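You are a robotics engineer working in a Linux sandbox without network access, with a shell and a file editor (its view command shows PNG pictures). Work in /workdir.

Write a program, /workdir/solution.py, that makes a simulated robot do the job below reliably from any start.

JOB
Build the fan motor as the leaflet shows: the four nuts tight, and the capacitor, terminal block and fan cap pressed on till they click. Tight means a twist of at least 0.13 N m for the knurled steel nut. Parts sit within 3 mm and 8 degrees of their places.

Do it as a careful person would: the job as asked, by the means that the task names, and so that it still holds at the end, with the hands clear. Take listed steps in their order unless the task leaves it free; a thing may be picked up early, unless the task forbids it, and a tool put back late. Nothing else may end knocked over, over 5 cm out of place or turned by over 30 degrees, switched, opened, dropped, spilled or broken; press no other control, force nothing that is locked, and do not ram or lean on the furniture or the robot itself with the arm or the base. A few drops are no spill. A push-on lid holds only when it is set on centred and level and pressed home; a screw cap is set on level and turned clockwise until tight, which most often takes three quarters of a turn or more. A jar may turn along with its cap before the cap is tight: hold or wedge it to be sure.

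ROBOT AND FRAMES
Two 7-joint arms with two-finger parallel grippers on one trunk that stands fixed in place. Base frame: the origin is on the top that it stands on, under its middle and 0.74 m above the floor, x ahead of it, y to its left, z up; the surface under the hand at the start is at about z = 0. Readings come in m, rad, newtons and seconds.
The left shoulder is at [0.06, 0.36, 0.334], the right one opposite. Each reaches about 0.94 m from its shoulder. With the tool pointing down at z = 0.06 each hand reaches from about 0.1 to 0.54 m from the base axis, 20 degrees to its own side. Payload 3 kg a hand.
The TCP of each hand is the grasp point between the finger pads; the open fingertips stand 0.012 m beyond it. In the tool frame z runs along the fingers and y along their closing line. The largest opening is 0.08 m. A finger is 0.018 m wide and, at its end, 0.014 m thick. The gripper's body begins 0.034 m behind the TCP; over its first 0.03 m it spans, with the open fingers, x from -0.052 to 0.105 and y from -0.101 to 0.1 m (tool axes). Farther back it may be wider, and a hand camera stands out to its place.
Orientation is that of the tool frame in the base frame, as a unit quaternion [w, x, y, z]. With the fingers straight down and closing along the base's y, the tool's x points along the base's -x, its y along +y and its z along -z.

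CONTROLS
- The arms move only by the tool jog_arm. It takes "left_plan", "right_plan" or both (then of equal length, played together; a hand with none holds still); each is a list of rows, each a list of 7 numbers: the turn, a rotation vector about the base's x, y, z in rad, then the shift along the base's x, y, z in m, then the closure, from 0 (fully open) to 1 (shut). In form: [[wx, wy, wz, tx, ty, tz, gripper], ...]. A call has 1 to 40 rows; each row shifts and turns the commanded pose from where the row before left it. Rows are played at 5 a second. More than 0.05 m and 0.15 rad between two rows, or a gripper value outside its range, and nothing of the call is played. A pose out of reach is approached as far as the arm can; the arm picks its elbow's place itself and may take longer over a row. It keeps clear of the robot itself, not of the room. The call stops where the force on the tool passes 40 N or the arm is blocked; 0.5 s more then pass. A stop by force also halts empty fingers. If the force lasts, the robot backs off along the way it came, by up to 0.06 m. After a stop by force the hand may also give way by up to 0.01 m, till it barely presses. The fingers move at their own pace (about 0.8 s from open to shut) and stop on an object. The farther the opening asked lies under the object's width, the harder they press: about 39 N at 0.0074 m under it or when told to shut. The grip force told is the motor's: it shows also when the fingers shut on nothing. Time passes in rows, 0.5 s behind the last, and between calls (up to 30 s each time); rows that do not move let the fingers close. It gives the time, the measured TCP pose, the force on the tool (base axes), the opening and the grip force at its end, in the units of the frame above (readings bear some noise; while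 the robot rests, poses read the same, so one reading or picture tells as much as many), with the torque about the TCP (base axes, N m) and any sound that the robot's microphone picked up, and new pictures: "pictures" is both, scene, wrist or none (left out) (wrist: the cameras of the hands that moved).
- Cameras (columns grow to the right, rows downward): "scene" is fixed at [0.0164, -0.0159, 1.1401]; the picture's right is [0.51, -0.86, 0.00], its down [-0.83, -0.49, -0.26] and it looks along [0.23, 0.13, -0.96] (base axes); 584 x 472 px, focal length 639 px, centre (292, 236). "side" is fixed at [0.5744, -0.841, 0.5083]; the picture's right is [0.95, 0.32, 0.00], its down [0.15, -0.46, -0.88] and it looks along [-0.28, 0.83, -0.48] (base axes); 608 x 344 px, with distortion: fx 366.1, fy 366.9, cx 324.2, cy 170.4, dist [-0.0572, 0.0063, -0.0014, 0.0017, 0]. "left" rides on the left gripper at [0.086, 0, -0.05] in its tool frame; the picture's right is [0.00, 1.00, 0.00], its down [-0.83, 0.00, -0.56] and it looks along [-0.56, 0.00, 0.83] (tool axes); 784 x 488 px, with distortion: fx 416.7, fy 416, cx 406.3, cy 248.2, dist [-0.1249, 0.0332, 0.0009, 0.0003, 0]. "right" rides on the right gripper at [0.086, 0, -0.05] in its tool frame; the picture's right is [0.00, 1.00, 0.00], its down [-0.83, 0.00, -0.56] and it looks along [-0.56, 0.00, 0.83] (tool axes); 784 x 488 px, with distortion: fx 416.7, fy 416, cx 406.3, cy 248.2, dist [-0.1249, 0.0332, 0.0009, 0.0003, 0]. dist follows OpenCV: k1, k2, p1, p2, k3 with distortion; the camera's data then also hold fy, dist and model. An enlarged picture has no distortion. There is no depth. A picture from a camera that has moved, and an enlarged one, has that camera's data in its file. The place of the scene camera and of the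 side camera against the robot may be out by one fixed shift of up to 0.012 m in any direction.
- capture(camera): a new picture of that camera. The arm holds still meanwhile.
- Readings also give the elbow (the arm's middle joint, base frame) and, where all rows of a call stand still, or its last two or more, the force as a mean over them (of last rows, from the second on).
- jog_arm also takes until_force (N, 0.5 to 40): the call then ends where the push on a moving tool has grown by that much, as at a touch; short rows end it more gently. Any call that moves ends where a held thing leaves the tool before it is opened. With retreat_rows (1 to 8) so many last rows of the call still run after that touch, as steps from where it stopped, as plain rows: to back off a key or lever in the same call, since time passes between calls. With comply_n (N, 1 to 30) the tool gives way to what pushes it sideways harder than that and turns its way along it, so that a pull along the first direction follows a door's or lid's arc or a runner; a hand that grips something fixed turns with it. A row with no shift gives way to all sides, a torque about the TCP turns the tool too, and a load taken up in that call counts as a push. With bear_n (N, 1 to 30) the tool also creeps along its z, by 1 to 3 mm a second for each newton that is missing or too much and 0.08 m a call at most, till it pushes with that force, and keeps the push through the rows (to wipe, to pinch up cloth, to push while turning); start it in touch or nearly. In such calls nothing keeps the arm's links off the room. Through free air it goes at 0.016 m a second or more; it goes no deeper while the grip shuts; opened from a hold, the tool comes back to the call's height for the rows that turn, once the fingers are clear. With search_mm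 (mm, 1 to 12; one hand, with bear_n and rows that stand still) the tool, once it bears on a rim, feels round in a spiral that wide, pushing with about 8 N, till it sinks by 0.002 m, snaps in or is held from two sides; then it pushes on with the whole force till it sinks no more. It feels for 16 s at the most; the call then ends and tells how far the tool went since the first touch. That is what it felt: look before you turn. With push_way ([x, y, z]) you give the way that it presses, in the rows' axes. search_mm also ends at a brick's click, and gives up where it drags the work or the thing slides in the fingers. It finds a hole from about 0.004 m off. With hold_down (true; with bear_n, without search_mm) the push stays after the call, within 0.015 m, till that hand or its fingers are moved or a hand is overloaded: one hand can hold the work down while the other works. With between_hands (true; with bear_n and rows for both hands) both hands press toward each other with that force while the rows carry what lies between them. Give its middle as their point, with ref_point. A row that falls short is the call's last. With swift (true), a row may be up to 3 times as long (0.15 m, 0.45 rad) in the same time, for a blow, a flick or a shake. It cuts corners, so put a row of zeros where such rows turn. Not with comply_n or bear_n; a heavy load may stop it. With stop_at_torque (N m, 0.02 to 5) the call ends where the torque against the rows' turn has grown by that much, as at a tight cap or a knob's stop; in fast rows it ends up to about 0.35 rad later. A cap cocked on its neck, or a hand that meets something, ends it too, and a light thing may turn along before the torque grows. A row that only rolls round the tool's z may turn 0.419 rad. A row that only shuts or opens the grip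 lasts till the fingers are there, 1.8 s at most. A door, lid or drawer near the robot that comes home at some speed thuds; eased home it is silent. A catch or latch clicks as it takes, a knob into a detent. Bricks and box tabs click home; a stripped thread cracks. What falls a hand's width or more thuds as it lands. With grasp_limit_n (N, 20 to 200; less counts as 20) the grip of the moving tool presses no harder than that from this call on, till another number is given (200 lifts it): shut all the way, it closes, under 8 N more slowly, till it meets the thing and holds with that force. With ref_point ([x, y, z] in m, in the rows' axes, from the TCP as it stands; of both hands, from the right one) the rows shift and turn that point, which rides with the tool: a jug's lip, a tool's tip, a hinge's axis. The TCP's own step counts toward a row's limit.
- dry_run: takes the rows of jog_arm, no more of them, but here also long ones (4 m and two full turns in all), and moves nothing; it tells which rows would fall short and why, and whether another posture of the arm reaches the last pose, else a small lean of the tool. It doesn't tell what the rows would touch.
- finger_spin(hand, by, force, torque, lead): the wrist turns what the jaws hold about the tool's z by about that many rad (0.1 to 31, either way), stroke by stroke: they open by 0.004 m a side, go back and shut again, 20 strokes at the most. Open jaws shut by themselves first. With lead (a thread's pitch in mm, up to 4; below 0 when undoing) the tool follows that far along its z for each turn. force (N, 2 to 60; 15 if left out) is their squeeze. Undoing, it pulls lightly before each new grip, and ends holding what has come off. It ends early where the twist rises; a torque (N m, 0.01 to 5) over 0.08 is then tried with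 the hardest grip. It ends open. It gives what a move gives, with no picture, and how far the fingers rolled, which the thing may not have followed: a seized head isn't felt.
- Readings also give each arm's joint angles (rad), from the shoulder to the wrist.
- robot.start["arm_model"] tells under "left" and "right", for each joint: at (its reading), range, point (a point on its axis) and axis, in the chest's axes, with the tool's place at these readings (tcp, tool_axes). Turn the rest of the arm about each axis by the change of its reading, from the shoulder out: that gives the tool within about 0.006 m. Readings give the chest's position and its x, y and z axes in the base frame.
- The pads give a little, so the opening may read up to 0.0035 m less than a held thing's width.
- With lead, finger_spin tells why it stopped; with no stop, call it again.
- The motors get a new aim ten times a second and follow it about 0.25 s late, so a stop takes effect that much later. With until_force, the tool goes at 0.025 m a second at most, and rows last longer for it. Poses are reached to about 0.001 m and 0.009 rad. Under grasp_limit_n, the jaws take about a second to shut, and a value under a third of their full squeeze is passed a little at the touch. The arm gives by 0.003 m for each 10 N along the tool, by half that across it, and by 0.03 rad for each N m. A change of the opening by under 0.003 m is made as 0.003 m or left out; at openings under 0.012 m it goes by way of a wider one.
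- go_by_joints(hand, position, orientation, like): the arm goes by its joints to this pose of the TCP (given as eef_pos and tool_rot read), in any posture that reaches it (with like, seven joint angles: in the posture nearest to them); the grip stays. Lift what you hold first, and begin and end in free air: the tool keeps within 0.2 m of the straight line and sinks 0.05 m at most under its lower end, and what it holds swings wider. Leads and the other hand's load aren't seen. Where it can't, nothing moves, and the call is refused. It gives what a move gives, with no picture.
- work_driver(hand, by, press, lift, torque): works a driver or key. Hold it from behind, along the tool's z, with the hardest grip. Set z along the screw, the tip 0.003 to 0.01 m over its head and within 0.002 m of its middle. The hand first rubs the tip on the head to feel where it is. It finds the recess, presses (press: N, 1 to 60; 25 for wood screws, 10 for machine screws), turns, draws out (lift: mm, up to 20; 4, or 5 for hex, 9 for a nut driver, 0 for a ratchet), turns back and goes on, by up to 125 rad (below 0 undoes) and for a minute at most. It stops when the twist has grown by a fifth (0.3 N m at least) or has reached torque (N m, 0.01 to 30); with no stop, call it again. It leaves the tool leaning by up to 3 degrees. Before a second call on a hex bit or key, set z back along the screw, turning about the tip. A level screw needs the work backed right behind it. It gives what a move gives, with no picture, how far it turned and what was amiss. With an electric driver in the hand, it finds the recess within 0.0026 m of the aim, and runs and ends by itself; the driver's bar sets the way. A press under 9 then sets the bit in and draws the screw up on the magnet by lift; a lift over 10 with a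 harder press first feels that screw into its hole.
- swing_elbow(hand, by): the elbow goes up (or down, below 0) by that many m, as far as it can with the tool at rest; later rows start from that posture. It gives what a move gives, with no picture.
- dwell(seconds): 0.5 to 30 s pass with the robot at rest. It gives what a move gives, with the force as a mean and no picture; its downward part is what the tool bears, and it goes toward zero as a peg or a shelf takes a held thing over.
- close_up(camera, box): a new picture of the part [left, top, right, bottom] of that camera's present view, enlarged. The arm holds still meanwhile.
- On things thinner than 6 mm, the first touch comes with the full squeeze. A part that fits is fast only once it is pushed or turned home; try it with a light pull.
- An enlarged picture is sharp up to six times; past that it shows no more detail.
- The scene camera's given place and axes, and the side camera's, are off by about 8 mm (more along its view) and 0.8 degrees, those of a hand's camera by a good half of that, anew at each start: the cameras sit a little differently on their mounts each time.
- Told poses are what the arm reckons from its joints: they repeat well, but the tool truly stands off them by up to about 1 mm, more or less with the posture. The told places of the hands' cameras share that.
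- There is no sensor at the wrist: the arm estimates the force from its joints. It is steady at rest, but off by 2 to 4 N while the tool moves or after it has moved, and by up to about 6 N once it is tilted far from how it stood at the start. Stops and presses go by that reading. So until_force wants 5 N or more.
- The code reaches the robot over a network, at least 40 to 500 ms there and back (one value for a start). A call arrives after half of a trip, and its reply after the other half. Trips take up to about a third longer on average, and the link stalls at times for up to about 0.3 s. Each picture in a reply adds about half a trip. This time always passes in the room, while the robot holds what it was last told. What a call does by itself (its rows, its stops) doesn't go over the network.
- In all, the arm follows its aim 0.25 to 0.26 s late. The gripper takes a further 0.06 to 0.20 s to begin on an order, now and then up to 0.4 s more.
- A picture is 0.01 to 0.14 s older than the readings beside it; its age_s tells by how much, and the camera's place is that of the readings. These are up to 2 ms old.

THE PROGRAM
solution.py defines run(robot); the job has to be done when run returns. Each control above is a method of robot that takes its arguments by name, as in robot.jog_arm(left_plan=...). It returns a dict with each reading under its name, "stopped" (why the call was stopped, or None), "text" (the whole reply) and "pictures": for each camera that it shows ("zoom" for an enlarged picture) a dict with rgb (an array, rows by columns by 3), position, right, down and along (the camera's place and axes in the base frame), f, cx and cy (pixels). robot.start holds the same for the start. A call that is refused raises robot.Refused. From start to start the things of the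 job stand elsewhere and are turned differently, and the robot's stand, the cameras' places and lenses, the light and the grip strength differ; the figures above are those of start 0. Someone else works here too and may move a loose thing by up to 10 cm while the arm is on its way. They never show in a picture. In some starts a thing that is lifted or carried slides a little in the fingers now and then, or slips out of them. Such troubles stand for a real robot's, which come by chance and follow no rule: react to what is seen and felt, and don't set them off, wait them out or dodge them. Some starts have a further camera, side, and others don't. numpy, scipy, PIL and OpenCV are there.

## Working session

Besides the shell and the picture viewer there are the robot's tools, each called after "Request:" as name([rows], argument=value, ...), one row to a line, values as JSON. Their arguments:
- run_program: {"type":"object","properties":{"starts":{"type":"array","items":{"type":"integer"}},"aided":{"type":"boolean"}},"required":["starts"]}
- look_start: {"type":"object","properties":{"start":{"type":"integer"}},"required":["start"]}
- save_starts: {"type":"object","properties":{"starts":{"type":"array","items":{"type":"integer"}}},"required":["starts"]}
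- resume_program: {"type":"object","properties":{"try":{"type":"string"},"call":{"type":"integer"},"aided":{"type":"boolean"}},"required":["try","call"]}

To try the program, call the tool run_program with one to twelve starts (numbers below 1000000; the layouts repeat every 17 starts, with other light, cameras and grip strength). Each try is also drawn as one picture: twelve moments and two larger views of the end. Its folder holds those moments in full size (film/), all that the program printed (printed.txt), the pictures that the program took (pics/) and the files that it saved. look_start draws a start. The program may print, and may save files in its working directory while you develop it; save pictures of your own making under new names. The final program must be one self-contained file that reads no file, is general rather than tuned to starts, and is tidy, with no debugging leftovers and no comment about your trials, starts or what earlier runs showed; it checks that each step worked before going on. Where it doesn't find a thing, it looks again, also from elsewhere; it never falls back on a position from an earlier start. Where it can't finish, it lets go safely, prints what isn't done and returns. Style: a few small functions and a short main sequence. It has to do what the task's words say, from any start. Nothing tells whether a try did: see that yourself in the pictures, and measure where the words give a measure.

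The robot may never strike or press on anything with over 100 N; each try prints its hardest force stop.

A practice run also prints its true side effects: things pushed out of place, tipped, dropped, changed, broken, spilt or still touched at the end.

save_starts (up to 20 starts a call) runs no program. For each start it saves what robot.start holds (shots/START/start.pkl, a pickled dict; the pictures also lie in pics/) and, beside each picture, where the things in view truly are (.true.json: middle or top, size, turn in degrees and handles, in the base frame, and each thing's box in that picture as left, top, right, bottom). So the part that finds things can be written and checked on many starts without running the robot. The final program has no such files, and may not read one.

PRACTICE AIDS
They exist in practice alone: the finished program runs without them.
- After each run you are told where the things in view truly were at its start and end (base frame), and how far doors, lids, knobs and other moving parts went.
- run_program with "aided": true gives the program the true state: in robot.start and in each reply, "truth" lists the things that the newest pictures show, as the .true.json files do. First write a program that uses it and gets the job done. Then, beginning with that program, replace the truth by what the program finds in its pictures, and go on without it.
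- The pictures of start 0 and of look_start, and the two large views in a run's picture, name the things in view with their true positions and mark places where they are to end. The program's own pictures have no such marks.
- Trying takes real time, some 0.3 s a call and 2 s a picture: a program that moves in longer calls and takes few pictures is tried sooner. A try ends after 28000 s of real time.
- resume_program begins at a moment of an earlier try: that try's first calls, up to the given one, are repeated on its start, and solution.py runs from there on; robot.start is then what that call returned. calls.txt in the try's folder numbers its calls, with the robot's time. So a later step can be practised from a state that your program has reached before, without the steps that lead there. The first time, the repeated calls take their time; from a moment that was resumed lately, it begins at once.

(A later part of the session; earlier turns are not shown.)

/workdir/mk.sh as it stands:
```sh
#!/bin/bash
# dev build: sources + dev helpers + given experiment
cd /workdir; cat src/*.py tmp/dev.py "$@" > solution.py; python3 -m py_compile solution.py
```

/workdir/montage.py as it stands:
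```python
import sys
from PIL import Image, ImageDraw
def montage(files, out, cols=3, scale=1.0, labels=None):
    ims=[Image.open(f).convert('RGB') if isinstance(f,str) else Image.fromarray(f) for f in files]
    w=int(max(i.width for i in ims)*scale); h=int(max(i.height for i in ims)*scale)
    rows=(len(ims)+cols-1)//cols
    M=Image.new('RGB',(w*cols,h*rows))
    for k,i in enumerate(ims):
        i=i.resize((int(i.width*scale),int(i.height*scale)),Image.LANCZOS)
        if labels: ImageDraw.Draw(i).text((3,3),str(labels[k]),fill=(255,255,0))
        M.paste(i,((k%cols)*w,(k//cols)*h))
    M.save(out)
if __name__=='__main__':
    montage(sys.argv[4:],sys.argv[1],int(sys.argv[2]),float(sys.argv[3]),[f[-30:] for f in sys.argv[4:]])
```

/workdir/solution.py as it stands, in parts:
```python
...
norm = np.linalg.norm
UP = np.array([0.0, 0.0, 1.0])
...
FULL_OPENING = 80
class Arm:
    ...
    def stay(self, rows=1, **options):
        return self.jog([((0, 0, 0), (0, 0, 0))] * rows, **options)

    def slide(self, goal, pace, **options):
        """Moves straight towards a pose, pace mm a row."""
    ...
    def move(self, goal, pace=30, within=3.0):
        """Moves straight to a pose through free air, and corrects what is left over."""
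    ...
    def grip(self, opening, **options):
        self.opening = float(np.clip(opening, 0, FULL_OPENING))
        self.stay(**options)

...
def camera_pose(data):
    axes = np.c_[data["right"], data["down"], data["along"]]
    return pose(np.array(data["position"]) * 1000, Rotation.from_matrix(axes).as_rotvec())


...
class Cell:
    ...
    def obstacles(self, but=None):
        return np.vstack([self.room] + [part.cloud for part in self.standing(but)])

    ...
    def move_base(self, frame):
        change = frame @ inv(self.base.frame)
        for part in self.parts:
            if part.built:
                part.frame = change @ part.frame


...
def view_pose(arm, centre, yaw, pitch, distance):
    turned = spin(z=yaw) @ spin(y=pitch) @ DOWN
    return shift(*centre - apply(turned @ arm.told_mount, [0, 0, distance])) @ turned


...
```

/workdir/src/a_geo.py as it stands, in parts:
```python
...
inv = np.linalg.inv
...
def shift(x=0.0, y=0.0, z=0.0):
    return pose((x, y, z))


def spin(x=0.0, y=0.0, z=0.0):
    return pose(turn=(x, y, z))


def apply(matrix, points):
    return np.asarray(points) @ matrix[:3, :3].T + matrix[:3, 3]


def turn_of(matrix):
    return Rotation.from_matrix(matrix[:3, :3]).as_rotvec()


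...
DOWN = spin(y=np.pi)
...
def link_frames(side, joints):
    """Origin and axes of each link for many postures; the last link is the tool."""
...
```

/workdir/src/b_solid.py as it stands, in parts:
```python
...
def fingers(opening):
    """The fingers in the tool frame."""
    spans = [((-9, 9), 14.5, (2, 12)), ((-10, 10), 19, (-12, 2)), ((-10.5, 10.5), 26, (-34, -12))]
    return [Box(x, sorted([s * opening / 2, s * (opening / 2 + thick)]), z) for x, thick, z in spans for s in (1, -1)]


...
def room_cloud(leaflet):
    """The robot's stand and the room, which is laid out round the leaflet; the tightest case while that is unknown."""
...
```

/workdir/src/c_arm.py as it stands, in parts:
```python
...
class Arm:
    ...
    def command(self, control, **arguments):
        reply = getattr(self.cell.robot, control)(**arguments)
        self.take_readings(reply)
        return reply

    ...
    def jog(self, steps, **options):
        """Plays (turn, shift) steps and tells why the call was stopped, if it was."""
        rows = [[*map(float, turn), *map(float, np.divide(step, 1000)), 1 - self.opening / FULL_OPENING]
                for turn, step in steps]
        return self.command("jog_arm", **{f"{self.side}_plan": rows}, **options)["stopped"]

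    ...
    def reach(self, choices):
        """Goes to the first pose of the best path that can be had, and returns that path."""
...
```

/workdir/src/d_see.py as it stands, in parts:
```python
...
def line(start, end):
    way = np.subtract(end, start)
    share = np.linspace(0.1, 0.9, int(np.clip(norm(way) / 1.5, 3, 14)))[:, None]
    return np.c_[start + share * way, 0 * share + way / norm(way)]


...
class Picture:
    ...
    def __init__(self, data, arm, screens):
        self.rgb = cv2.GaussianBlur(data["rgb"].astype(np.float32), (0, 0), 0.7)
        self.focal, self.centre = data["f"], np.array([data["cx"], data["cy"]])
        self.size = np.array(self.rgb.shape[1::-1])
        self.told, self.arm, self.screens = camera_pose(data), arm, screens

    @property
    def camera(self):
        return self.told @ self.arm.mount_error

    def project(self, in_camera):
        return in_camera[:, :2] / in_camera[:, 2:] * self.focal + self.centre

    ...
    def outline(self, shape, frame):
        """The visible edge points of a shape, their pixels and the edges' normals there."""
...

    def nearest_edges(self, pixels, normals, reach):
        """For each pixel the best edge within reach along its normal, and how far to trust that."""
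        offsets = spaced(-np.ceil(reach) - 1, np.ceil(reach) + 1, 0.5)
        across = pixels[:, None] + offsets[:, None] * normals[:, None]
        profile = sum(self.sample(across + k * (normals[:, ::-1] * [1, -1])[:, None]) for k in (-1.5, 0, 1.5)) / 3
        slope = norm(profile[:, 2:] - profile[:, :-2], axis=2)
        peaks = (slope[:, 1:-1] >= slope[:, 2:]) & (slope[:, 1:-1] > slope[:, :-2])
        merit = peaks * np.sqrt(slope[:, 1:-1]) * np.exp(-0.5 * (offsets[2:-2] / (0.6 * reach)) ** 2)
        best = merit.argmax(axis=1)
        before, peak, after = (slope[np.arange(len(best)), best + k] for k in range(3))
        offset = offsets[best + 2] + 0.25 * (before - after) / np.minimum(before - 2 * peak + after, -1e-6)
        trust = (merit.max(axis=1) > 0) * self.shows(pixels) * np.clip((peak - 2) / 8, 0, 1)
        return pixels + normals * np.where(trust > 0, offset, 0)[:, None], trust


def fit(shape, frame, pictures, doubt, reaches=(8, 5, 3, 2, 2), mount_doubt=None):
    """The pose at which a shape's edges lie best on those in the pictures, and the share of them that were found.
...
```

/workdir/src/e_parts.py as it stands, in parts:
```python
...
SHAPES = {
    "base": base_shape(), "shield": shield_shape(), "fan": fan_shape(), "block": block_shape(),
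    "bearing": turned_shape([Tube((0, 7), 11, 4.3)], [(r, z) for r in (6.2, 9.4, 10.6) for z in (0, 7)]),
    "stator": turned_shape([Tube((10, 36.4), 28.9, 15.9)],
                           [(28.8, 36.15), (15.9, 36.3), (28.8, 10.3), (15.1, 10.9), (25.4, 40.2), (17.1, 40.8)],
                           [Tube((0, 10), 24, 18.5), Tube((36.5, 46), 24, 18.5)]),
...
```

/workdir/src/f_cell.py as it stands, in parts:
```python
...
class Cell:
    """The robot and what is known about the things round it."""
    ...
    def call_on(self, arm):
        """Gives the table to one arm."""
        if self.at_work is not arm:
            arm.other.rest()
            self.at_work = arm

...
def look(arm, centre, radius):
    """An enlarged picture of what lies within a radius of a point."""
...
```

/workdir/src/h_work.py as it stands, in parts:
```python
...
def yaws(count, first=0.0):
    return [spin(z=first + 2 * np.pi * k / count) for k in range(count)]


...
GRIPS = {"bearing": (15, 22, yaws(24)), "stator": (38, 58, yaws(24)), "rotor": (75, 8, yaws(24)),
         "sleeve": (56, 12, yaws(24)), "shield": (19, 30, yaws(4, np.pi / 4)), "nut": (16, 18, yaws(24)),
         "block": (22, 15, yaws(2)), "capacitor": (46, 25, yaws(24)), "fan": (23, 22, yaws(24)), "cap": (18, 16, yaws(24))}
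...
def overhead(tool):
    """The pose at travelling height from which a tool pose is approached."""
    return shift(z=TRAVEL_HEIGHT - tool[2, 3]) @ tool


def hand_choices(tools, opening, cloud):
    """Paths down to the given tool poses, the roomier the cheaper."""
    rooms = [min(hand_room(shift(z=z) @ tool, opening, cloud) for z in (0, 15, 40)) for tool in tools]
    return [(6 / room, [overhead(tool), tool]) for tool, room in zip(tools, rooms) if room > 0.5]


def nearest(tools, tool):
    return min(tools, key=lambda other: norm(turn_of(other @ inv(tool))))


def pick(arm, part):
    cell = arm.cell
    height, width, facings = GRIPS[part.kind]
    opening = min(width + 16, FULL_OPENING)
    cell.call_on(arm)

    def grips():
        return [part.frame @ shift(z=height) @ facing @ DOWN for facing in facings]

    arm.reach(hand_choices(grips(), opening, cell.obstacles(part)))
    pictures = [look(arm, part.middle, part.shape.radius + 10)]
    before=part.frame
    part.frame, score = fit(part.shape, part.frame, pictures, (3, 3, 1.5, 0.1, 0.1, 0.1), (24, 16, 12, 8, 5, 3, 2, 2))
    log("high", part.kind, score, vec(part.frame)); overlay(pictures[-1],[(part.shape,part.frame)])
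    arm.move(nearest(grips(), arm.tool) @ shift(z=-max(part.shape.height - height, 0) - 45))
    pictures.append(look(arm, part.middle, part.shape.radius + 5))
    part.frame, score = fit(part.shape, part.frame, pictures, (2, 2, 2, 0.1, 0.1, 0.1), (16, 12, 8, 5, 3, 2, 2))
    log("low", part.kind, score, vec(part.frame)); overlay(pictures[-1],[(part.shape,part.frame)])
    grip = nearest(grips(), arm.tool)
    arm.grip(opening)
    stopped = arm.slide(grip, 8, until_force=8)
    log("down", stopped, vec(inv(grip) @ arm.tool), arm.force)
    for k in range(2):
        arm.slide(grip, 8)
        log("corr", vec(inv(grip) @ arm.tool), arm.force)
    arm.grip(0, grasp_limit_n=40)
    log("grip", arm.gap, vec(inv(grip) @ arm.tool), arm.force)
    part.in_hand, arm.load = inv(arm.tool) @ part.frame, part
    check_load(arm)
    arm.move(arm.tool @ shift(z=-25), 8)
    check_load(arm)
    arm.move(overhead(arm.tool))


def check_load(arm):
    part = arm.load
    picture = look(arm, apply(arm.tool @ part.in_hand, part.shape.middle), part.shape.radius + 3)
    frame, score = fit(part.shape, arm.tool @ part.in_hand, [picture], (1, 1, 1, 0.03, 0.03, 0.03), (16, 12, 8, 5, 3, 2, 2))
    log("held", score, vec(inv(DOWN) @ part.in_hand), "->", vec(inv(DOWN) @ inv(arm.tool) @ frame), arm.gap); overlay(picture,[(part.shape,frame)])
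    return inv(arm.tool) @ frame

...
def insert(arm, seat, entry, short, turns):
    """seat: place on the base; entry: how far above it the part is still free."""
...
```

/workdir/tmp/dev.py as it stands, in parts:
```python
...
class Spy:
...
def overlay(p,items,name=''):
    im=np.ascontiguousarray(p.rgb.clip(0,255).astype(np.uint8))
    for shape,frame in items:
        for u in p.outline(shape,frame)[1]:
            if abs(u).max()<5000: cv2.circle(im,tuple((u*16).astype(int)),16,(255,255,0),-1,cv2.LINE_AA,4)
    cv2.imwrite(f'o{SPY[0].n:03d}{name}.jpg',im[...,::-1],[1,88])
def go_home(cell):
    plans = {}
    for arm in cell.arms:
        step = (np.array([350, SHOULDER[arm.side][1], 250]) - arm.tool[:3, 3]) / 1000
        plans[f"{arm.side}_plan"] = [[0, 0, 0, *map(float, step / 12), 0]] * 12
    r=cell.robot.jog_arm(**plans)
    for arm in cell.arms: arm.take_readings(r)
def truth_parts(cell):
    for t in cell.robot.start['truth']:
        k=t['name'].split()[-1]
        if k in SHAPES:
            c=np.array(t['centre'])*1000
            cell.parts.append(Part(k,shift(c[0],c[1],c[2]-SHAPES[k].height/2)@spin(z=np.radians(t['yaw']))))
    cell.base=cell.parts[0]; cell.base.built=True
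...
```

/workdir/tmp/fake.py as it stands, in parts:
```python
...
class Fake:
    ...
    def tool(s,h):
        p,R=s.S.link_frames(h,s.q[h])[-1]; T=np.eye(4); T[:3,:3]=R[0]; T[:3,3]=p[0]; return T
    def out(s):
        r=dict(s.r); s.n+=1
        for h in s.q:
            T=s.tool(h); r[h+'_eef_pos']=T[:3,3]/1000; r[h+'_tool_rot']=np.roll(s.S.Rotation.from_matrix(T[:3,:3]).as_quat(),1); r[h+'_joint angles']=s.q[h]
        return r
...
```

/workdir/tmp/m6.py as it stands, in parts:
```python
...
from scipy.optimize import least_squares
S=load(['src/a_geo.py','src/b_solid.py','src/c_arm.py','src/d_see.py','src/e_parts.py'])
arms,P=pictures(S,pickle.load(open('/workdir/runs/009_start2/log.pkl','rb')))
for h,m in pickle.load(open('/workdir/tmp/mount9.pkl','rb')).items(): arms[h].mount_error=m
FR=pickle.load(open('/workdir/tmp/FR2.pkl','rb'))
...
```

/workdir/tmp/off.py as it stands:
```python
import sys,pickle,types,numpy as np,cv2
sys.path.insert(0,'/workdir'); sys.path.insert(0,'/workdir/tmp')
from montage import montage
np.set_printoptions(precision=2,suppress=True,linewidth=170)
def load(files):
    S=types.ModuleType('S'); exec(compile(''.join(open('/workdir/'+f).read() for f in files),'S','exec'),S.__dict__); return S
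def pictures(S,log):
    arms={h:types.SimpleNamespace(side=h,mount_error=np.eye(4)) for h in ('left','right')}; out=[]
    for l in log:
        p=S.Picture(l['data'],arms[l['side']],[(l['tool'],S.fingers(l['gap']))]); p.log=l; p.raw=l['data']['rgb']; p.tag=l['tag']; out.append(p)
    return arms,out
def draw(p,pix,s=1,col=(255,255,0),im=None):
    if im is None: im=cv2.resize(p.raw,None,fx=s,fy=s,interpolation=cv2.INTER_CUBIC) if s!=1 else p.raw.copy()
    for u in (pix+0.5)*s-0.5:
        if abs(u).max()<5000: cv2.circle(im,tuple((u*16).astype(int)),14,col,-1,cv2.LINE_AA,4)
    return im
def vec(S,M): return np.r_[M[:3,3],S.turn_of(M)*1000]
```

View /workdir/tmp/a.png

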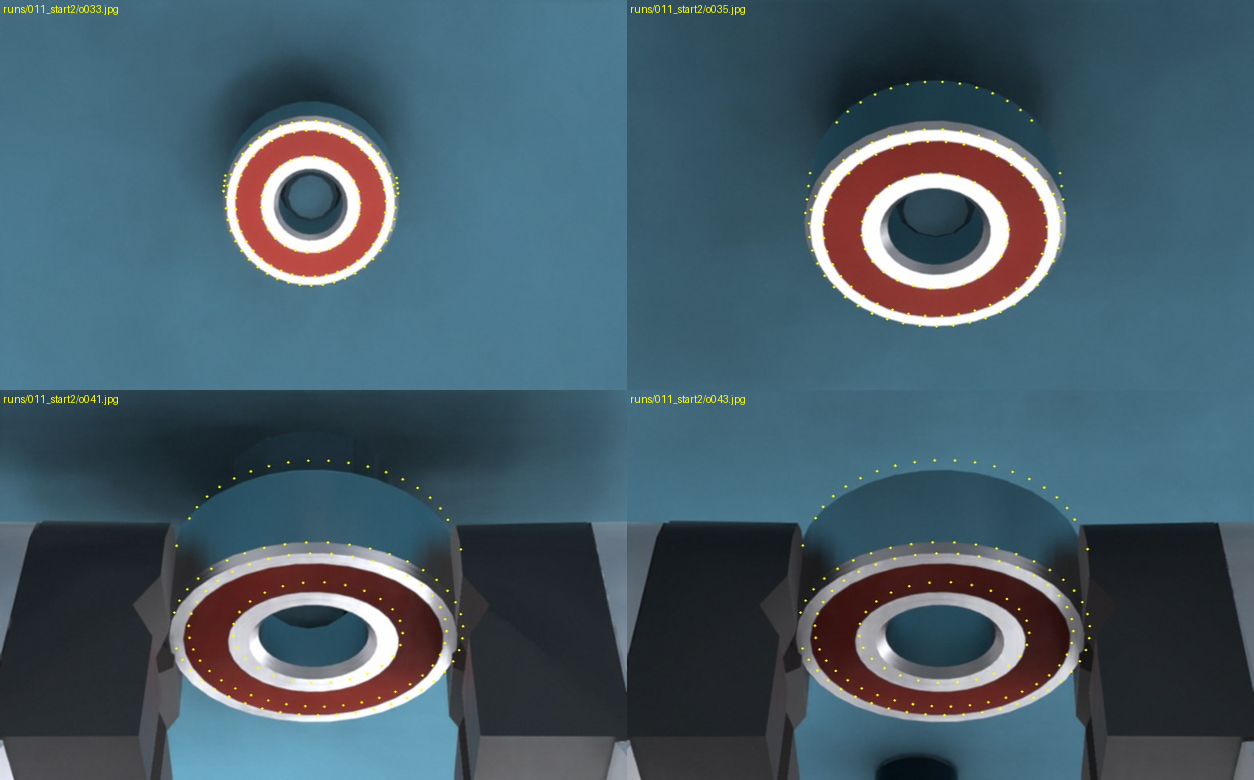

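```bash
cd /workdir && cat > tmp/t.py <<'E'
import sys; sys.path.insert(0,'tmp')
from off import *
S=load(['src/a_geo.py','src/b_solid.py','src/c_arm.py','src/d_see.py'])
log=pickle.load(open('runs/009_start2/log.pkl','rb')); M=pickle.load(open('tmp/mount9.pkl','rb')); print(type(M),M if not isinstance(M,dict) else {k:vec(S,v) for k,v in M.items()})
log=pickle.load(open('runs/010_start0/log.pkl','rb'))
arms,P=pictures(S,log)
p=[q for q in P if q.log['side']=='left'][2]
cam=S.inv(p.log['tool'])@p.camera
ys=np.arange(25,80,0.07); zs=np.arange(-40,18,0.07)
Y,Z=np.meshgrid(ys,zs); pts=np.c_[np.full(Y.size,9.),Y.ravel(),Z.ravel()]
px=p.project(S.apply(S.inv(cam),pts)).reshape(*Y.shape,2).astype(np.float32)
im=cv2.remap(p.raw,px[...,0],px[...,1],cv2.INTER_CUBIC)
for y in range(30,80,5): cv2.line(im,(int((y-25)/.07),0),(int((y-25)/.07),2000),(255,255,0),1); cv2.putText(im,str(y),(int((y-25)/.07)+2,12),0,.45,(255,0,0))
for z in range(-40,18,5): cv2.line(im,(0,int((z+40)/.07)),(2000,int((z+40)/.07)),(255,255,0),1); cv2.putText(im,str(z),(2,int((z+40)/.07)-2),0,.45,(255,0,0))
cv2.imwrite('tmp/a.png',im[...,::-1])
E
python3 tmp/t.py; cat runs/011_start2/pics/041_zoom.json; cat runs/011_start2/pics/043_zoom.json
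```

```text
<class 'dict'> {'left': array([ 1.42,  0.76,  7.84,  5.33, -2.32, -1.6 ]), 'right': array([-1.08,  1.12,  4.96, -1.47, -1.87,  5.78])}cat: runs/011_start2/pics/041_zoom.json: No such file or directory
cat: runs/011_start2/pics/043_zoom.json: No such file or directory
```

View /workdir/tmp/a.png

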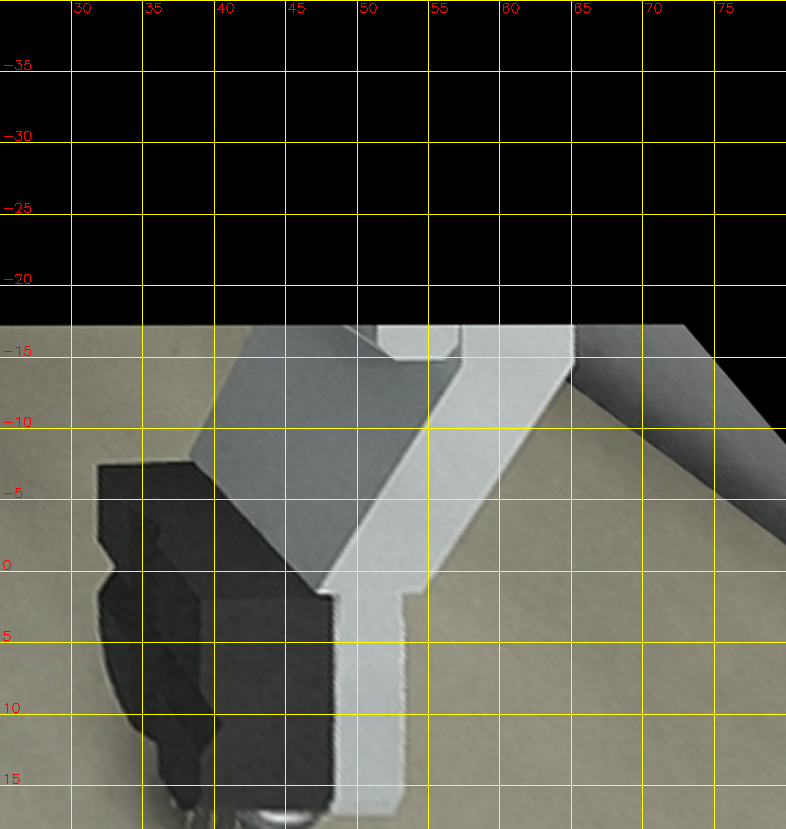

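```bash
cd /workdir && cat > tmp/x5.py <<'E'
def run(robot):
    cell=Cell(Spy(robot)); truth_parts(cell); go_home(cell); cell.room=room_cloud(shift(520,90))
    L,R=cell.arms; cell.call_on(L)
    T=shift(350,120,210)@spin(z=0.3)@DOWN
    L.reach([(0,[T])]); cmd=T.copy()
    def show(tag):
        a=L.tool.copy(); q=L.joints; f=link_frames('left',q)[-1]; F=np.eye(4); F[:3,:3]=f[1][0]; F[:3,3]=f[0][0]
        look(L,np.array([350,120,0.]),30); d=lambda M:np.r_[M[:3,3]-cmd[:3,3],turn_of(M@inv(cmd))*1000]
        print(tag,'read',d(a),'cam',d(L.tool),'fk',d(F)[:3])
    show('joints')
    def step(w,t,n=1,**k):
        nonlocal cmd
        L.jog([(np.array(w)/1000/n,np.array(t)/n)]*n,**k); c=cmd[:3,3]+t; cmd=spin(*np.array(w)/1000)@cmd; cmd[:3,3]=c; show(f'{w}{t}')
    step((0,0,0),(0,0,0))
    for i in range(4): step((0,0,0),(0.25,0,0))
    for i in range(3): step((0,0,0),(0,-0.3,0))
    for i in range(3): step((3,0,0),(0,0,0))
    step((0,0,0),(0,0,-90),4); step((0,0,0),(0,0,0)); step((0,0,0),(0,0,0))
    step((0,0,0),(0,0,-15),3); step((0,0,0),(0,0,-5),3,until_force=8); step((0,0,0),(0,0,60),2); step((0,0,0),(-60,60,0),3);step((0,0,0),(0,0,0))
    print(cell.robot.last['text'],cell.robot.last['left_eef_pos'] if 'left_eef_pos' in cell.robot.last else '')
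    print(L.command('dwell',seconds=1))
E
./mk.sh tmp/x5.py
```

```text
(no output)
```

Request:
run_program(starts=[2], aided=true)

```text
start 2: the program ran to its end; ended at 28 s after 43 calls; force stops 0; side effects: none; picture: runs/012_start2/film.png
truly, at the start (base frame, m): motor base middle [0.36, 0.09, 0.041], turned -98.0 degrees; ball bearing middle [0.35, 0.385, 0.017], turned -90.0 degrees; ball bearing middle [0.35, 0.305, 0.017], turned -90.0 degrees; small wound stator middle [0.394, 0.563, 0.023], turned 147.0 degrees; rotor middle [0.547, 0.369, 0.052], turned -83.0 degrees; distance sleeve middle [0.27, 0.435, 0.034], turned -90.0 degrees; distance sleeve middle [0.27, 0.375, 0.034], turned -90.0 degrees; distance sleeve middle [0.27, 0.315, 0.034], turned -90.0 degrees; distance sleeve middle [0.27, 0.255, 0.034], turned -90.0 degrees; end shield middle [0.421, -0.118, 0.015], turned 78.0 degrees; white fan middle [0.423, -0.291, 0.014], turned 134.0 degrees; knurled steel nut middle [0.227, 0.135, 0.007], turned 74.0 degrees; knurled steel nut middle [0.307, -0.274, 0.013], turned 29.0 degrees; knurled steel nut middle [0.17, -0.18, 0.007], turned -167.0 degrees; knurled steel nut middle [0.265, -0.26, 0.013], turned -90.0 degrees; capacitor middle [0.214, -0.16, 0.012], turned -174.0 degrees
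truly, at the end (base frame, m): motor base middle [0.36, 0.09, 0.041], turned -98.0 degrees; ball bearing middle [0.35, 0.385, 0.017], turned -90.0 degrees; ball bearing middle [0.35, 0.305, 0.017], turned -90.0 degrees; small wound stator middle [0.394, 0.563, 0.023], turned 147.0 degrees; rotor middle [0.547, 0.369, 0.052], turned -83.0 degrees; distance sleeve middle [0.27, 0.435, 0.034], turned -90.0 degrees; distance sleeve middle [0.27, 0.375, 0.034], turned -90.0 degrees; distance sleeve middle [0.27, 0.315, 0.034], turned -90.0 degrees; distance sleeve middle [0.27, 0.255, 0.034], turned -90.0 degrees; end shield middle [0.421, -0.118, 0.015], turned 78.0 degrees; white fan middle [0.423, -0.291, 0.014], turned 134.0 degrees; knurled steel nut middle [0.227, 0.135, 0.007], turned 74.0 degrees; knurled steel nut middle [0.307, -0.274, 0.013], turned 29.0 degrees; knurled steel nut middle [0.17, -0.18, 0.007], turned -167.0 degrees; knurled steel nut middle [0.265, -0.26, 0.013], turned -90.0 degrees; capacitor middle [0.214, -0.16, 0.012], turned -174.0 degrees
1, 0.6351], 'chest position': [0.0, 0.0001, 0.334], 'chest axes': [[1.0, 0.0, 0.0], [0.0, 1.0, 0.0], [0.0, 0.0, 1.0]], 'head pan, tilt': [0.248, 1.1], 'truth': [{'name': 'motor base', 'centre': [0.36, 0.09, 0.041], 'size': [0.18, 0.104, 0.082], 'yaw': -98.0, 'tilt': 0, 'foot_top_z': [0.0, 0.082]}, {'name': 'ball bearing', 'centre': [0.35, 0.385, 0.017], 'size': [0.022, 0.022, 0.007], 'yaw': -90.0, 'tilt': 0, 'foot_top_z': [0.013, 0.02]}, {'name': 'ball bearing', 'centre': [0.35, 0.305, 0.017], 'size': [0.022, 0.022, 0.007], 'yaw': -90.0, 'tilt': 0, 'foot_top_z': [0.013, 0.02]}, {'name': 'small wound stator', 'centre': [0.394, 0.563, 0.023], 'size': [0.058, 0.058, 0.046], 'yaw': 147.0, 'tilt': 0, 'foot_top_z':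 [0.0, 0.046]}, {'name': 'rotor', 'centre': [0.547, 0.369, 0.052], 'size': [0.029, 0.029, 0.103], 'yaw': -83.0, 'tilt': 0, 'foot_top_z': [0.0, 0.103]}, {'name': 'distance sleeve', 'centre': [0.27, 0.435, 0.034], 'size': [0.012, 0.012, 0.056], 'yaw': -90.0, 'tilt': 0, 'foot_top_z': [0.006, 0.062]}, {'name': 'distance sleeve', 'centre': [0.27, 0.375, 0.034], 'size': [0.012, 0.012, 0.056], 'yaw': -90.0, 'tilt': 0, 'foot_top_z': [0.006, 0.062]}, {'name': 'distance sleeve', 'centre': [0.27, 0.315, 0.034], 'size': [0.012, 0.012, 0.056], 'yaw': -90.0, 'tilt': 0, 'foot_top_z': [0.006, 0.062]}, {'name': 'distance sleeve', 'centre': [0.27, 0.255, 0.034], 'size': [0.012, 0.012, 0.056], 'yaw': -90.0, 'tilt': 0, 'foot_top_z': [0.006, 0.062]}, {'name': 'end shield', 'centre': [0.421, -0.118, 0.015], 'size': [0.084, 0.084, 0.017], 'yaw': 78.0, 'tilt': 0, 'foot_top_z': [0.006, 0.023]}, {'name': 'white fan', 'centre': [0.423, -0.291, 0.014], 'size': [0.089, 0.092, 0.016], 'yaw': 134.0, 'tilt': 0, 'foot_top_z': [0.006, 0.022]}, {'name': 'knurled steel nut', 'centre': [0.227, 0.135, 0.007], 'size': [0.018, 0.018, 0.013], 'yaw': 74.0, 'tilt': 0, 'foot_top_z': [0.0, 0.013]}, {'name': 'knurled steel nut', 'centre': [0.307, -0.274, 0.013], 'size': [0.018, 0.018, 0.013], 'yaw': 29.0, 'tilt': 0, 'foot_top_z': [0.006, 0.019]}, {'name': 'knurled steel nut', 'centre': [0.17, -0.18, 0.007], 'size': [0.018, 0.018, 0.013], 'yaw': -167.0, 'tilt': 0, 'foot_top_z': [0.0, 0.013]}, {'name': 'knurled steel nut', 'centre': [0.265, -0.26, 0.013], 'size': [0.018, 0.018, 0.013], 'yaw': -90.0, 'tilt': 0, 'foot_top_z': [0.006, 0.019]}, {'name': 'capacitor', 'centre': [0.214, -0.16, 0.012], 'size': [0.025, 0.025, 0.049], 'yaw': -174.0, 'tilt': 90, 'foot_top_z': [-0.005, 0.03]}], 'pictures': {}}
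```

```bash
cd /workdir && head -42 runs/012_start2/printed.txt | cut -c1-230
```

```text
joints read [ 0.2  -0.2  -0.4   0.   -0.    1.04] cam [-0.54  0.35 -0.78 -2.01  0.3   1.79] fk [ 0.41 -0.05 -0.11]
(0, 0, 0)(0, 0, 0) read [ 0.2  -0.2  -0.4  -4.25  1.38  1.04] cam [-0.23  0.14 -0.63 -3.6   0.43  1.42] fk [-0.01 -0.18  0.03]
(0, 0, 0)(0.25, 0, 0) read [-0.05 -0.2  -0.4  -4.25  1.38  1.04] cam [-0.48  0.14 -0.62 -3.56  0.32  1.35] fk [-0.26 -0.18  0.03]
(0, 0, 0)(0.25, 0, 0) read [-0.3  -0.2  -0.4  -4.25  1.38  1.04] cam [-0.73  0.14 -0.62 -3.56  0.32  1.35] fk [-0.51 -0.18  0.03]
(0, 0, 0)(0.25, 0, 0) read [-0.55 -0.2  -0.4  -4.25  1.38  1.04] cam [-0.98  0.14 -0.62 -3.51  0.34  1.35] fk [-0.76 -0.18  0.03]
(0, 0, 0)(0.25, 0, 0) read [ 0.2   0.3  -0.3  -4.25  1.38  1.04] cam [-0.22  0.13 -0.42 -3.7   0.27  1.31] fk [ 0.07  0.48 -0.69]
(0, 0, 0)(0, -0.3, 0) read [ 0.2   0.6  -0.2  -4.25  1.38  1.04] cam [-0.21  0.32 -0.3  -3.82  0.06  1.26] fk [ 0.07  0.78 -0.69]
(0, 0, 0)(0, -0.3, 0) read [ 0.2  -0.1  -0.5  -4.25  1.38  1.04] cam [-0.04 -0.16 -0.73 -3.41  0.53  1.3 ] fk [ 0.63  0.04 -0.25]
(0, 0, 0)(0, -0.3, 0) read [ 0.2   0.2  -0.5  -4.25  1.38  1.04] cam [-0.02  0.23 -0.72 -3.64  0.31  1.33] fk [ 0.79  0.21 -0.16]
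(3, 0, 0)(0, 0, 0) read [-0.6  -0.   -0.5   2.63  2.88 -0.93] cam [-0.74 -0.1  -0.66  2.53  2.46  1.49] fk [-1.15 -0.11 -0.63]
(3, 0, 0)(0, 0, 0) read [-0.5  -0.1  -0.4  -2.34  2.57  1.05] cam [-0.73 -0.21 -0.65 -0.86  2.29  1.55] fk [-1.15 -0.11 -0.63]
(3, 0, 0)(0, 0, 0) read [-0.5  -0.1  -0.4  -5.34  2.57  1.05] cam [-0.73 -0.21 -0.65 -3.86  2.29  1.55] fk [-0.83 -0.38 -0.46]
(0, 0, 0)(0, 0, -90) read [-0.6  -0.1  -0.2   1.48 -2.46 -0.95] cam [-0.51 -0.01 -0.39  0.5  -2.03  1.38] fk [-0.17 -0.46  0.1 ]
(0, 0, 0)(0, 0, 0) read [-0.5   0.1   0.    1.48 -2.46 -0.95] cam [-0.51  0.16 -0.3   0.27 -1.99  1.19] fk [-0.81  0.1  -0.14]
(0, 0, 0)(0, 0, 0) read [-0.6   0.1   0.    1.48 -2.46 -0.95] cam [-0.51  0.16 -0.4   0.37 -1.87  1.14] fk [-0.98  0.23 -0.52]
(0, 0, 0)(0, 0, -15) read [-0.5   0.2   0.    1.48 -2.46 -0.95] cam [-0.51 -0.03 -0.39  0.51 -2.    1.11] fk [-0.13 -0.27  0.12]
(0, 0, 0)(0, 0, -5) read [-0.6   0.1   0.2   1.48 -2.46 -0.95] cam [-0.81  0.09  0.12  0.36 -2.2   1.46] fk [-0.53  0.21  0.09]
(0, 0, 0)(0, 0, 60) read [-0.4  -0.   -0.6   1.48 -2.46 -0.95] cam [-0.67 -0.02 -0.73  0.02 -2.84  1.52] fk [-1.23  0.46 -1.09]
(0, 0, 0)(-60, 60, 0) read [-0.4  -0.5  -0.1   1.78 -4.44  1.02] cam [-0.32 -0.24 -0.25  0.49 -3.69  1.03] fk [ 0.08 -0.46  0.07]
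(0, 0, 0)(0, 0, 0) read [-0.8  -0.3  -0.5   1.48 -2.46 -0.95] cam [-0.71 -0.13 -0.6   0.38 -1.97  1.23] fk [-0.49 -0.11 -0.44]
4.71 times; it has an f, cx and cy of its own 
{'stopped': None, 'text': 'time_s: 28.4\nleft_eef_pos: [0.2902, 0.1788, 0.1596]\nleft_tool_rot: [0.002, -0.149, 0.989, 0.005]\nleft_wrist_force: [1.7, -0.5, 1.0]\nleft_mean force: [1.65, -0.49, 1.07]\nleft_moment: [0.09, 0.04, 0.1
```

```bash
cd /workdir
python3 - <<'E'
s=open('src/d_see.py').read()
s=s.replace("""        self.told, self.arm, self.screens = camera_pose(data), arm, screens
""","""        self.told, self.arm, self.screens, self.fields = camera_pose(data), arm, screens, {}
""")
s=s.replace('''    def nearest_edges(self''','''    def field(self, shrink):
        """The edges of the shrunken picture as vectors of length up to 1 at twice their normals' angle."""
        if shrink not in self.fields:
            small = cv2.GaussianBlur(self.rgb, (0, 0), 0.6 * shrink)[::shrink, ::shrink]
            down, right = np.gradient(small, axis=(0, 1))
            xx, yy, xy = (right ** 2).sum(axis=2), (down ** 2).sum(axis=2), (right * down).sum(axis=2)
            self.fields[shrink] = np.dstack([xx - yy, 2 * xy]) / (xx + yy + 25)[..., None]
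        return self.fields[shrink]

    def match(self, shape, frame, reach):
        """How well a shape's outline fits when it is shifted across the view by up to reach, and where it fits best."""
        middle = apply(inv(self.camera) @ frame, shape.middle)
        _, pixels, normals = self.outline(shape, frame)
        if len(pixels) < 12 or middle[2] < 40:
            return 0.0, frame
        scale = self.focal / middle[2]
        shrink = int(max(1, round(scale * np.clip(shape.radius / 40, 0.3, 1.2))))
        pixels, span = np.round(pixels / shrink).astype(int), int(np.ceil(reach * scale / shrink))
        corner, field = pixels.min(axis=0), self.field(shrink)
        size = pixels.max(axis=0) - corner + 1
        if size.max() > 2 * max(field.shape):
            return 0.0, frame
        pattern = np.zeros((*size[::-1], 2), np.float32)
        np.add.at(pattern, tuple((pixels - corner).T[::-1]), np.c_[normals ** 2 @ [1, -1], 2 * normals.prod(axis=1)])
        window = cv2.warpAffine(field, np.c_[np.eye(2), span - corner], tuple(map(int, size + 2 * span)), flags=0)
        scores = cv2.GaussianBlur(cv2.matchTemplate(window, pattern, cv2.TM_CCORR), (0, 0), 0.5) / len(pixels)
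        step = (np.array(np.unravel_index(scores.argmax(), scores.shape)[::-1]) - span) * shrink / scale
        return float(scores.max()), shift(*self.camera[:3, :2] @ step) @ frame

    def nearest_edges(self''')
s+='''

def locate(shape, frames, pictures, reach, doubt):
    """Searches the last picture round some likely poses of a shape, and fits the best of them to all pictures."""
    frame = max((pictures[-1].match(shape, frame, reach) for frame in frames), key=lambda found: found[0])[1]
    scale = pictures[-1].focal / norm(apply(frame, shape.middle) - pictures[-1].camera[:3, 3])
    return fit(shape, frame, pictures, doubt, np.maximum(scale * np.array([1.2, 0.8, 0.5, 0.3, 0.2, 0.1]), 2))
'''
open('src/d_see.py','w').write(s)
s=open('src/b_solid.py').read()
s=s.replace("spans = [((-9, 9), 14.5, (2, 12)), ((-10, 10), 19, (-12, 2)), ((-10.5, 10.5), 26, (-34, -12))]","spans = [((-9, 9), 14.2, (-3, 12)), ((-10, 10), 20, (-11, -3)), ((-10.5, 10.5), 26, (-34, -11))]")
open('src/b_solid.py','w').write(s)
s=open('src/e_parts.py').read()
s=s.replace("[(r, z) for r in (6.2, 9.4, 10.6) for z in (0, 7)]","[(r, z) for r in (4.7, 6.2, 9.4, 10.55) for z in (0, 7)]")
open('src/e_parts.py','w').write(s)
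s=open('src/h_work.py').read()
a=s.index('def pick(')
s=s[:a]+'''def pick(arm, part):
    cell = arm.cell
    height, width, facings = GRIPS[part.kind]
    opening = min(width + 16, FULL_OPENING)
    cell.call_on(arm)

    def grips():
        return [part.frame @ shift(z=height) @ facing @ DOWN for facing in facings]

    arm.reach(hand_choices(grips(), opening, cell.obstacles(part)))
    pictures = [look(arm, part.middle, part.shape.radius + 10)]
    part.frame, score = locate(part.shape, [part.frame @ t for t in SWEEPS.get(part.kind, [np.eye(4)])], pictures, 10, (3, 3, 3, 0.05, 0.05, 0.1))
    log("high", part.kind, score, vec(part.frame)); overlay(pictures[-1],[(part.shape,part.frame)])
    arm.move(nearest(grips(), arm.tool) @ shift(z=-max(part.shape.height - height, 0) - 45))
    pictures.append(look(arm, part.middle, part.shape.radius + 5))
    part.frame, score = locate(part.shape, [part.frame], pictures, 5, (2, 2, 2, 0.1, 0.1, 0.1))
    log("low", part.kind, score, vec(part.frame)); overlay(pictures[-1],[(part.shape,part.frame)])
    grip, arm.opening = nearest(grips(), arm.tool), opening
    stopped = arm.slide(grip, 8, until_force=8)
    log("down", stopped, vec(inv(grip) @ arm.tool), arm.force)
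    arm.grip(0, grasp_limit_n=40)
    log("grip", arm.gap, vec(inv(grip) @ arm.tool), arm.force)
    part.in_hand, arm.load = inv(arm.tool) @ part.frame, part
    picture = look(arm, part.middle, part.shape.radius + 3)
    part.in_hand = inv(arm.tool) @ part.frame
    part.in_hand[1, 3] = check_load(arm, picture)[1, 3]
    arm.move(arm.tool @ shift(z=-25), 8)
    check_load(arm)
    arm.move(overhead(arm.tool))


SWEEPS = {"fan": yaws(60)[:12], "shield": yaws(60)[:15]}


def check_load(arm, picture=None):
    part = arm.load
    picture = picture or look(arm, apply(arm.tool @ part.in_hand, part.shape.middle), part.shape.radius + 3)
    frame, score = locate(part.shape, [arm.tool @ part.in_hand], [picture], 6, (1, 1, 1, 0.03, 0.03, 0.03))
    log("held", score, vec(inv(DOWN) @ part.in_hand), "->", vec(inv(DOWN) @ inv(arm.tool) @ frame), arm.gap); overlay(picture,[(part.shape,frame)])
    return inv(arm.tool) @ frame


def check_base(arm):
    base = arm.cell.base
    picture = look(arm, base.middle - 15 * UP, 75)
    frame, score = locate(base.shape, [base.frame], [picture], 6, (2, 2, 0.5, 0.003, 0.003, 0.02))
    log("base", score, vec(frame)); overlay(picture,[(base.shape,frame)])
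    arm.cell.move_base(frame)


def insert(arm, seat, entry, short, turns):
    """seat: place on the base; entry: how far above it the part is still free."""
    cell, part = arm.cell, arm.load
    width = GRIPS[part.kind][1]

    def tools():
        return [cell.base.frame @ seat @ turn @ inv(part.in_hand) for turn in turns]

    choices = hand_choices([shift(z=short) @ tool for tool in tools()], width + 1, cell.obstacles())
    log("choices", np.array([round(6 / c[0], 1) for c in choices]))
    arm.reach(choices)
    check_base(arm)
    arm.move(shift(z=entry + 6) @ nearest(tools(), arm.tool))
    check_base(arm)
    check_load(arm)
    tool = nearest(tools(), arm.tool)
    stopped = arm.slide(shift(z=short - 1) @ tool, 4, until_force=7)
    log("in", stopped, vec(inv(tool) @ arm.tool), arm.force)
    if arm.tool[2, 3] > tool[2, 3] + short + 1.5:
        check_load(arm)
        arm.stay(2, bear_n=10, search_mm=3)
        log("searched", vec(inv(tool) @ arm.tool), arm.force)
    check_load(arm)
    log("at", vec(inv(tool) @ arm.tool))


def let_go(arm, seat):
    cell, part = arm.cell, arm.load
    turn = turn_of(inv(cell.base.frame @ seat) @ arm.tool @ part.in_hand)[2]
    arm.grip(GRIPS[part.kind][1] + 3)
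    log("open", arm.gap, arm.force)
    part.frame, part.in_hand, part.built, arm.load = cell.base.frame @ seat @ spin(z=turn), None, True, None
    arm.move(shift(z=max(part.shape.height - GRIPS[part.kind][0], 0) + 45) @ arm.tool, 10)
    arm.grip(FULL_OPENING)
    picture = look(arm, part.middle, part.shape.radius + 10)
    frame, score = locate(part.shape, [part.frame], [picture], 8, (0.5, 0.5, 3, 0.03, 0.03, 0.03))
    log("built", part.kind, score, vec(inv(part.frame) @ frame)); overlay(picture,[(part.shape,frame)])
    arm.move(overhead(arm.tool))
    check_base(arm)
'''
open('src/h_work.py','w').write(s)
E
./mk.sh tmp/x4.py; cat > tmp/t.py <<'E'
import sys; sys.path.insert(0,'tmp')
from off import *
import time
S=load(['solution.py'])
log=pickle.load(open('runs/010_start0/log.pkl','rb'))
arms,P=pictures(S,log)
p=P[0]
t=time.time(); f,s=S.locate(S.SHAPES['nut'],[S.shift(250,-20,0)],[p],15,(3,3,3,.05,.05,.1)); print(vec(S,f),s,time.time()-t)
t=time.time(); print(p.match(S.SHAPES['nut'],f,15)[0],time.time()-t)
t=time.time(); print(p.match(S.SHAPES['base'],log[0]['frame'],15)[0],time.time()-t)
E
python3 tmp/t.py
```

```text
[253.28 -13.65   0.3    2.47  10.63   0.  ] 0.9369968175888062 0.04915928840637207
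0.7868272662162781 0.0014989376068115234
0.770285964012146 0.006704807281494141
```

Request:
run_program(starts=[2], aided=true)

```text
start 2: the program crashed; ended at 67 s after 41 calls; force stops 0; side effects: fm bearing is still touched; picture: runs/013_start2/film.png
truly, at the start (base frame, m): motor base middle [0.36, 0.09, 0.041], turned -98.0 degrees; ball bearing middle [0.35, 0.385, 0.017], turned -90.0 degrees; ball bearing middle [0.35, 0.305, 0.017], turned -90.0 degrees; small wound stator middle [0.394, 0.563, 0.023], turned 147.0 degrees; rotor middle [0.547, 0.369, 0.052], turned -83.0 degrees; distance sleeve middle [0.27, 0.435, 0.034], turned -90.0 degrees; distance sleeve middle [0.27, 0.375, 0.034], turned -90.0 degrees; distance sleeve middle [0.27, 0.315, 0.034], turned -90.0 degrees; distance sleeve middle [0.27, 0.255, 0.034], turned -90.0 degrees; end shield middle [0.421, -0.118, 0.015], turned 78.0 degrees; white fan middle [0.423, -0.291, 0.014], turned 134.0 degrees; knurled steel nut middle [0.227, 0.135, 0.007], turned 74.0 degrees; knurled steel nut middle [0.307, -0.274, 0.013], turned 29.0 degrees; knurled steel nut middle [0.17, -0.18, 0.007], turned -167.0 degrees; knurled steel nut middle [0.265, -0.26, 0.013], turned -90.0 degrees; capacitor middle [0.214, -0.16, 0.012], turned -174.0 degrees
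truly, at the end (base frame, m): motor base middle [0.36, 0.09, 0.041], turned -98.0 degrees; ball bearing middle [0.35, 0.385, 0.199], turned -90.0 degrees; ball bearing middle [0.35, 0.305, 0.017], turned -90.0 degrees; small wound stator middle [0.394, 0.563, 0.023], turned 147.0 degrees; rotor middle [0.547, 0.369, 0.052], turned -83.0 degrees; distance sleeve middle [0.27, 0.435, 0.034], turned -90.0 degrees; distance sleeve middle [0.27, 0.375, 0.034], turned -90.0 degrees; distance sleeve middle [0.27, 0.315, 0.034], turned -90.0 degrees; distance sleeve middle [0.27, 0.255, 0.034], turned -90.0 degrees; end shield middle [0.421, -0.118, 0.015], turned 78.0 degrees; white fan middle [0.423, -0.291, 0.014], turned 134.0 degrees; knurled steel nut middle [0.227, 0.135, 0.007], turned 74.0 degrees; knurled steel nut middle [0.307, -0.274, 0.013], turned 29.0 degrees; knurled steel nut middle [0.17, -0.18, 0.007], turned -167.0 degrees; knurled steel nut middle [0.265, -0.26, 0.013], turned -90.0 degrees; capacitor middle [0.214, -0.16, 0.012], turned -174.0 degrees
[15 24s] calibrated right 5 0.86 [-1.25  1.17  5.11 -0.4  -0.33 -3.72] [  360.15    89.      -0.62    -2.72    -1.22 -1713.27]
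[29 48s] calibrated left 5 0.87 [ 1.64  0.81  7.58  4.84 -3.26  1.99] [  360.49    89.36    -0.64    -0.46    -1.64 -1713.76]
[29 48s] ===== bearing
[33 58s] high bearing 0.97 [  350.42   384.06    12.1      0.21    -0.72 -1570.78]
[35 60s] low bearing 0.76 [  350.48   384.17    12.09    -4.89    -0.47 -1570.81]
[36 62s] down None [-1.35 -0.7  -0.81  3.32 -3.13  2.22] [ 0.2 -0.2  2.2]
[37 63s] grip 20.5 [-1.26 -0.75 -0.81  3.32 -3.13  2.22] [ 0.2 -0.2  2.2]
[38 63s] held 0.92 [  -0.16   -0.04  -15.54    2.17   -1.82 2095.35] -> [  -0.55   -0.52  -15.06    5.82    3.96 2095.35] 20.5
[40 65s] held 0.93 [  -0.16   -0.52  -15.54    2.17   -1.82 2095.35] -> [  -0.41   -0.52  -15.14    4.86    2.87 2095.35] 20.5
[41 67s] choices []
Traceback (most recent call last):
  File "solution.py", line 933, in run
    pick(L,part); insert(L,seat,entry,short,yaws(24)); let_go(L,seat); save_state(cell,part.kind)
                  ~~~~~~^^^^^^^^^^^^^^^^^^^^^^^^^^^^^
  File "solution.py", line 853, in insert
    arm.reach(choices)
    ~~~~~~~~~^^^^^^^^^
  File "solution.py", line 389, in reach
    raise Trouble(f"out of the {self.side} arm's reach")
<run_path>.Trouble: out of the left arm's reach
```

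```bash
cd /workdir && cat > tmp/x6.py <<'E'
def run(robot):
    cell=Cell(Spy(robot)); truth_parts(cell); go_home(cell); cell.room=room_cloud(shift(520,90))
    L,R=cell.arms; out=[]
    c=np.array([340,-90,225.])
    R.reach([(0,[shift(340,-90,185)@DOWN])]); R.grip(20)
    L.reach([(abs(p)*3+abs(d-260)/100,[view_pose(L,c,-np.pi/2,-0.97+p,d)]) for p in (0,.1,.2,-.1) for d in (260,230,290)])
    def shot(tag):
        p=look(L,c,90); out.append(dict(tag=tag,cam=p.camera,f=p.focal,c=p.centre,rgb=p.rgb.clip(0,255).astype(np.uint8),tool=R.tool))
    shot('0')
    for yaw in (0.785,1.571,2.356,3.14,-0.785,-1.571):
        try: R.reach([(0,[shift(340,-90,185)@spin(z=yaw)@DOWN])]); shot(str(yaw))
        except Trouble as e: print(yaw,e)
    for yaw in (1.571,-1.571):
      try: R.reach([(abs(t-1.2),[shift(340,-60,215)@spin(x=t)@spin(z=yaw)@DOWN]) for t in (1.2,1.0,0.8)]); shot('below')
      except Trouble as e: print(e)
    pickle.dump(out,open('hand.pkl','wb'))
E
./mk.sh tmp/x6.py; cat > tmp/f.py <<'E'
import sys; sys.path.insert(0,'tmp')
from off import *
from fake import Fake
S=load(['solution.py'])
S.look=lambda *a: types.SimpleNamespace(camera=0,focal=0,centre=0,rgb=np.zeros(3))
import os; os.chdir('/workdir'); r=Fake(S,int(sys.argv[1])); os.chdir('/tmp'); S.run(r); print('ok',r.n,r.q)
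E
python3 tmp/f.py 2
```

```text
ok 18 {'left': array([ 0.53, -0.48,  0.05,  2.87,  1.51,  0.79, -2.18]), 'right': array([ 0.37, -0.2 ,  0.15,  2.85,  1.86,  1.03,  0.52])}
```

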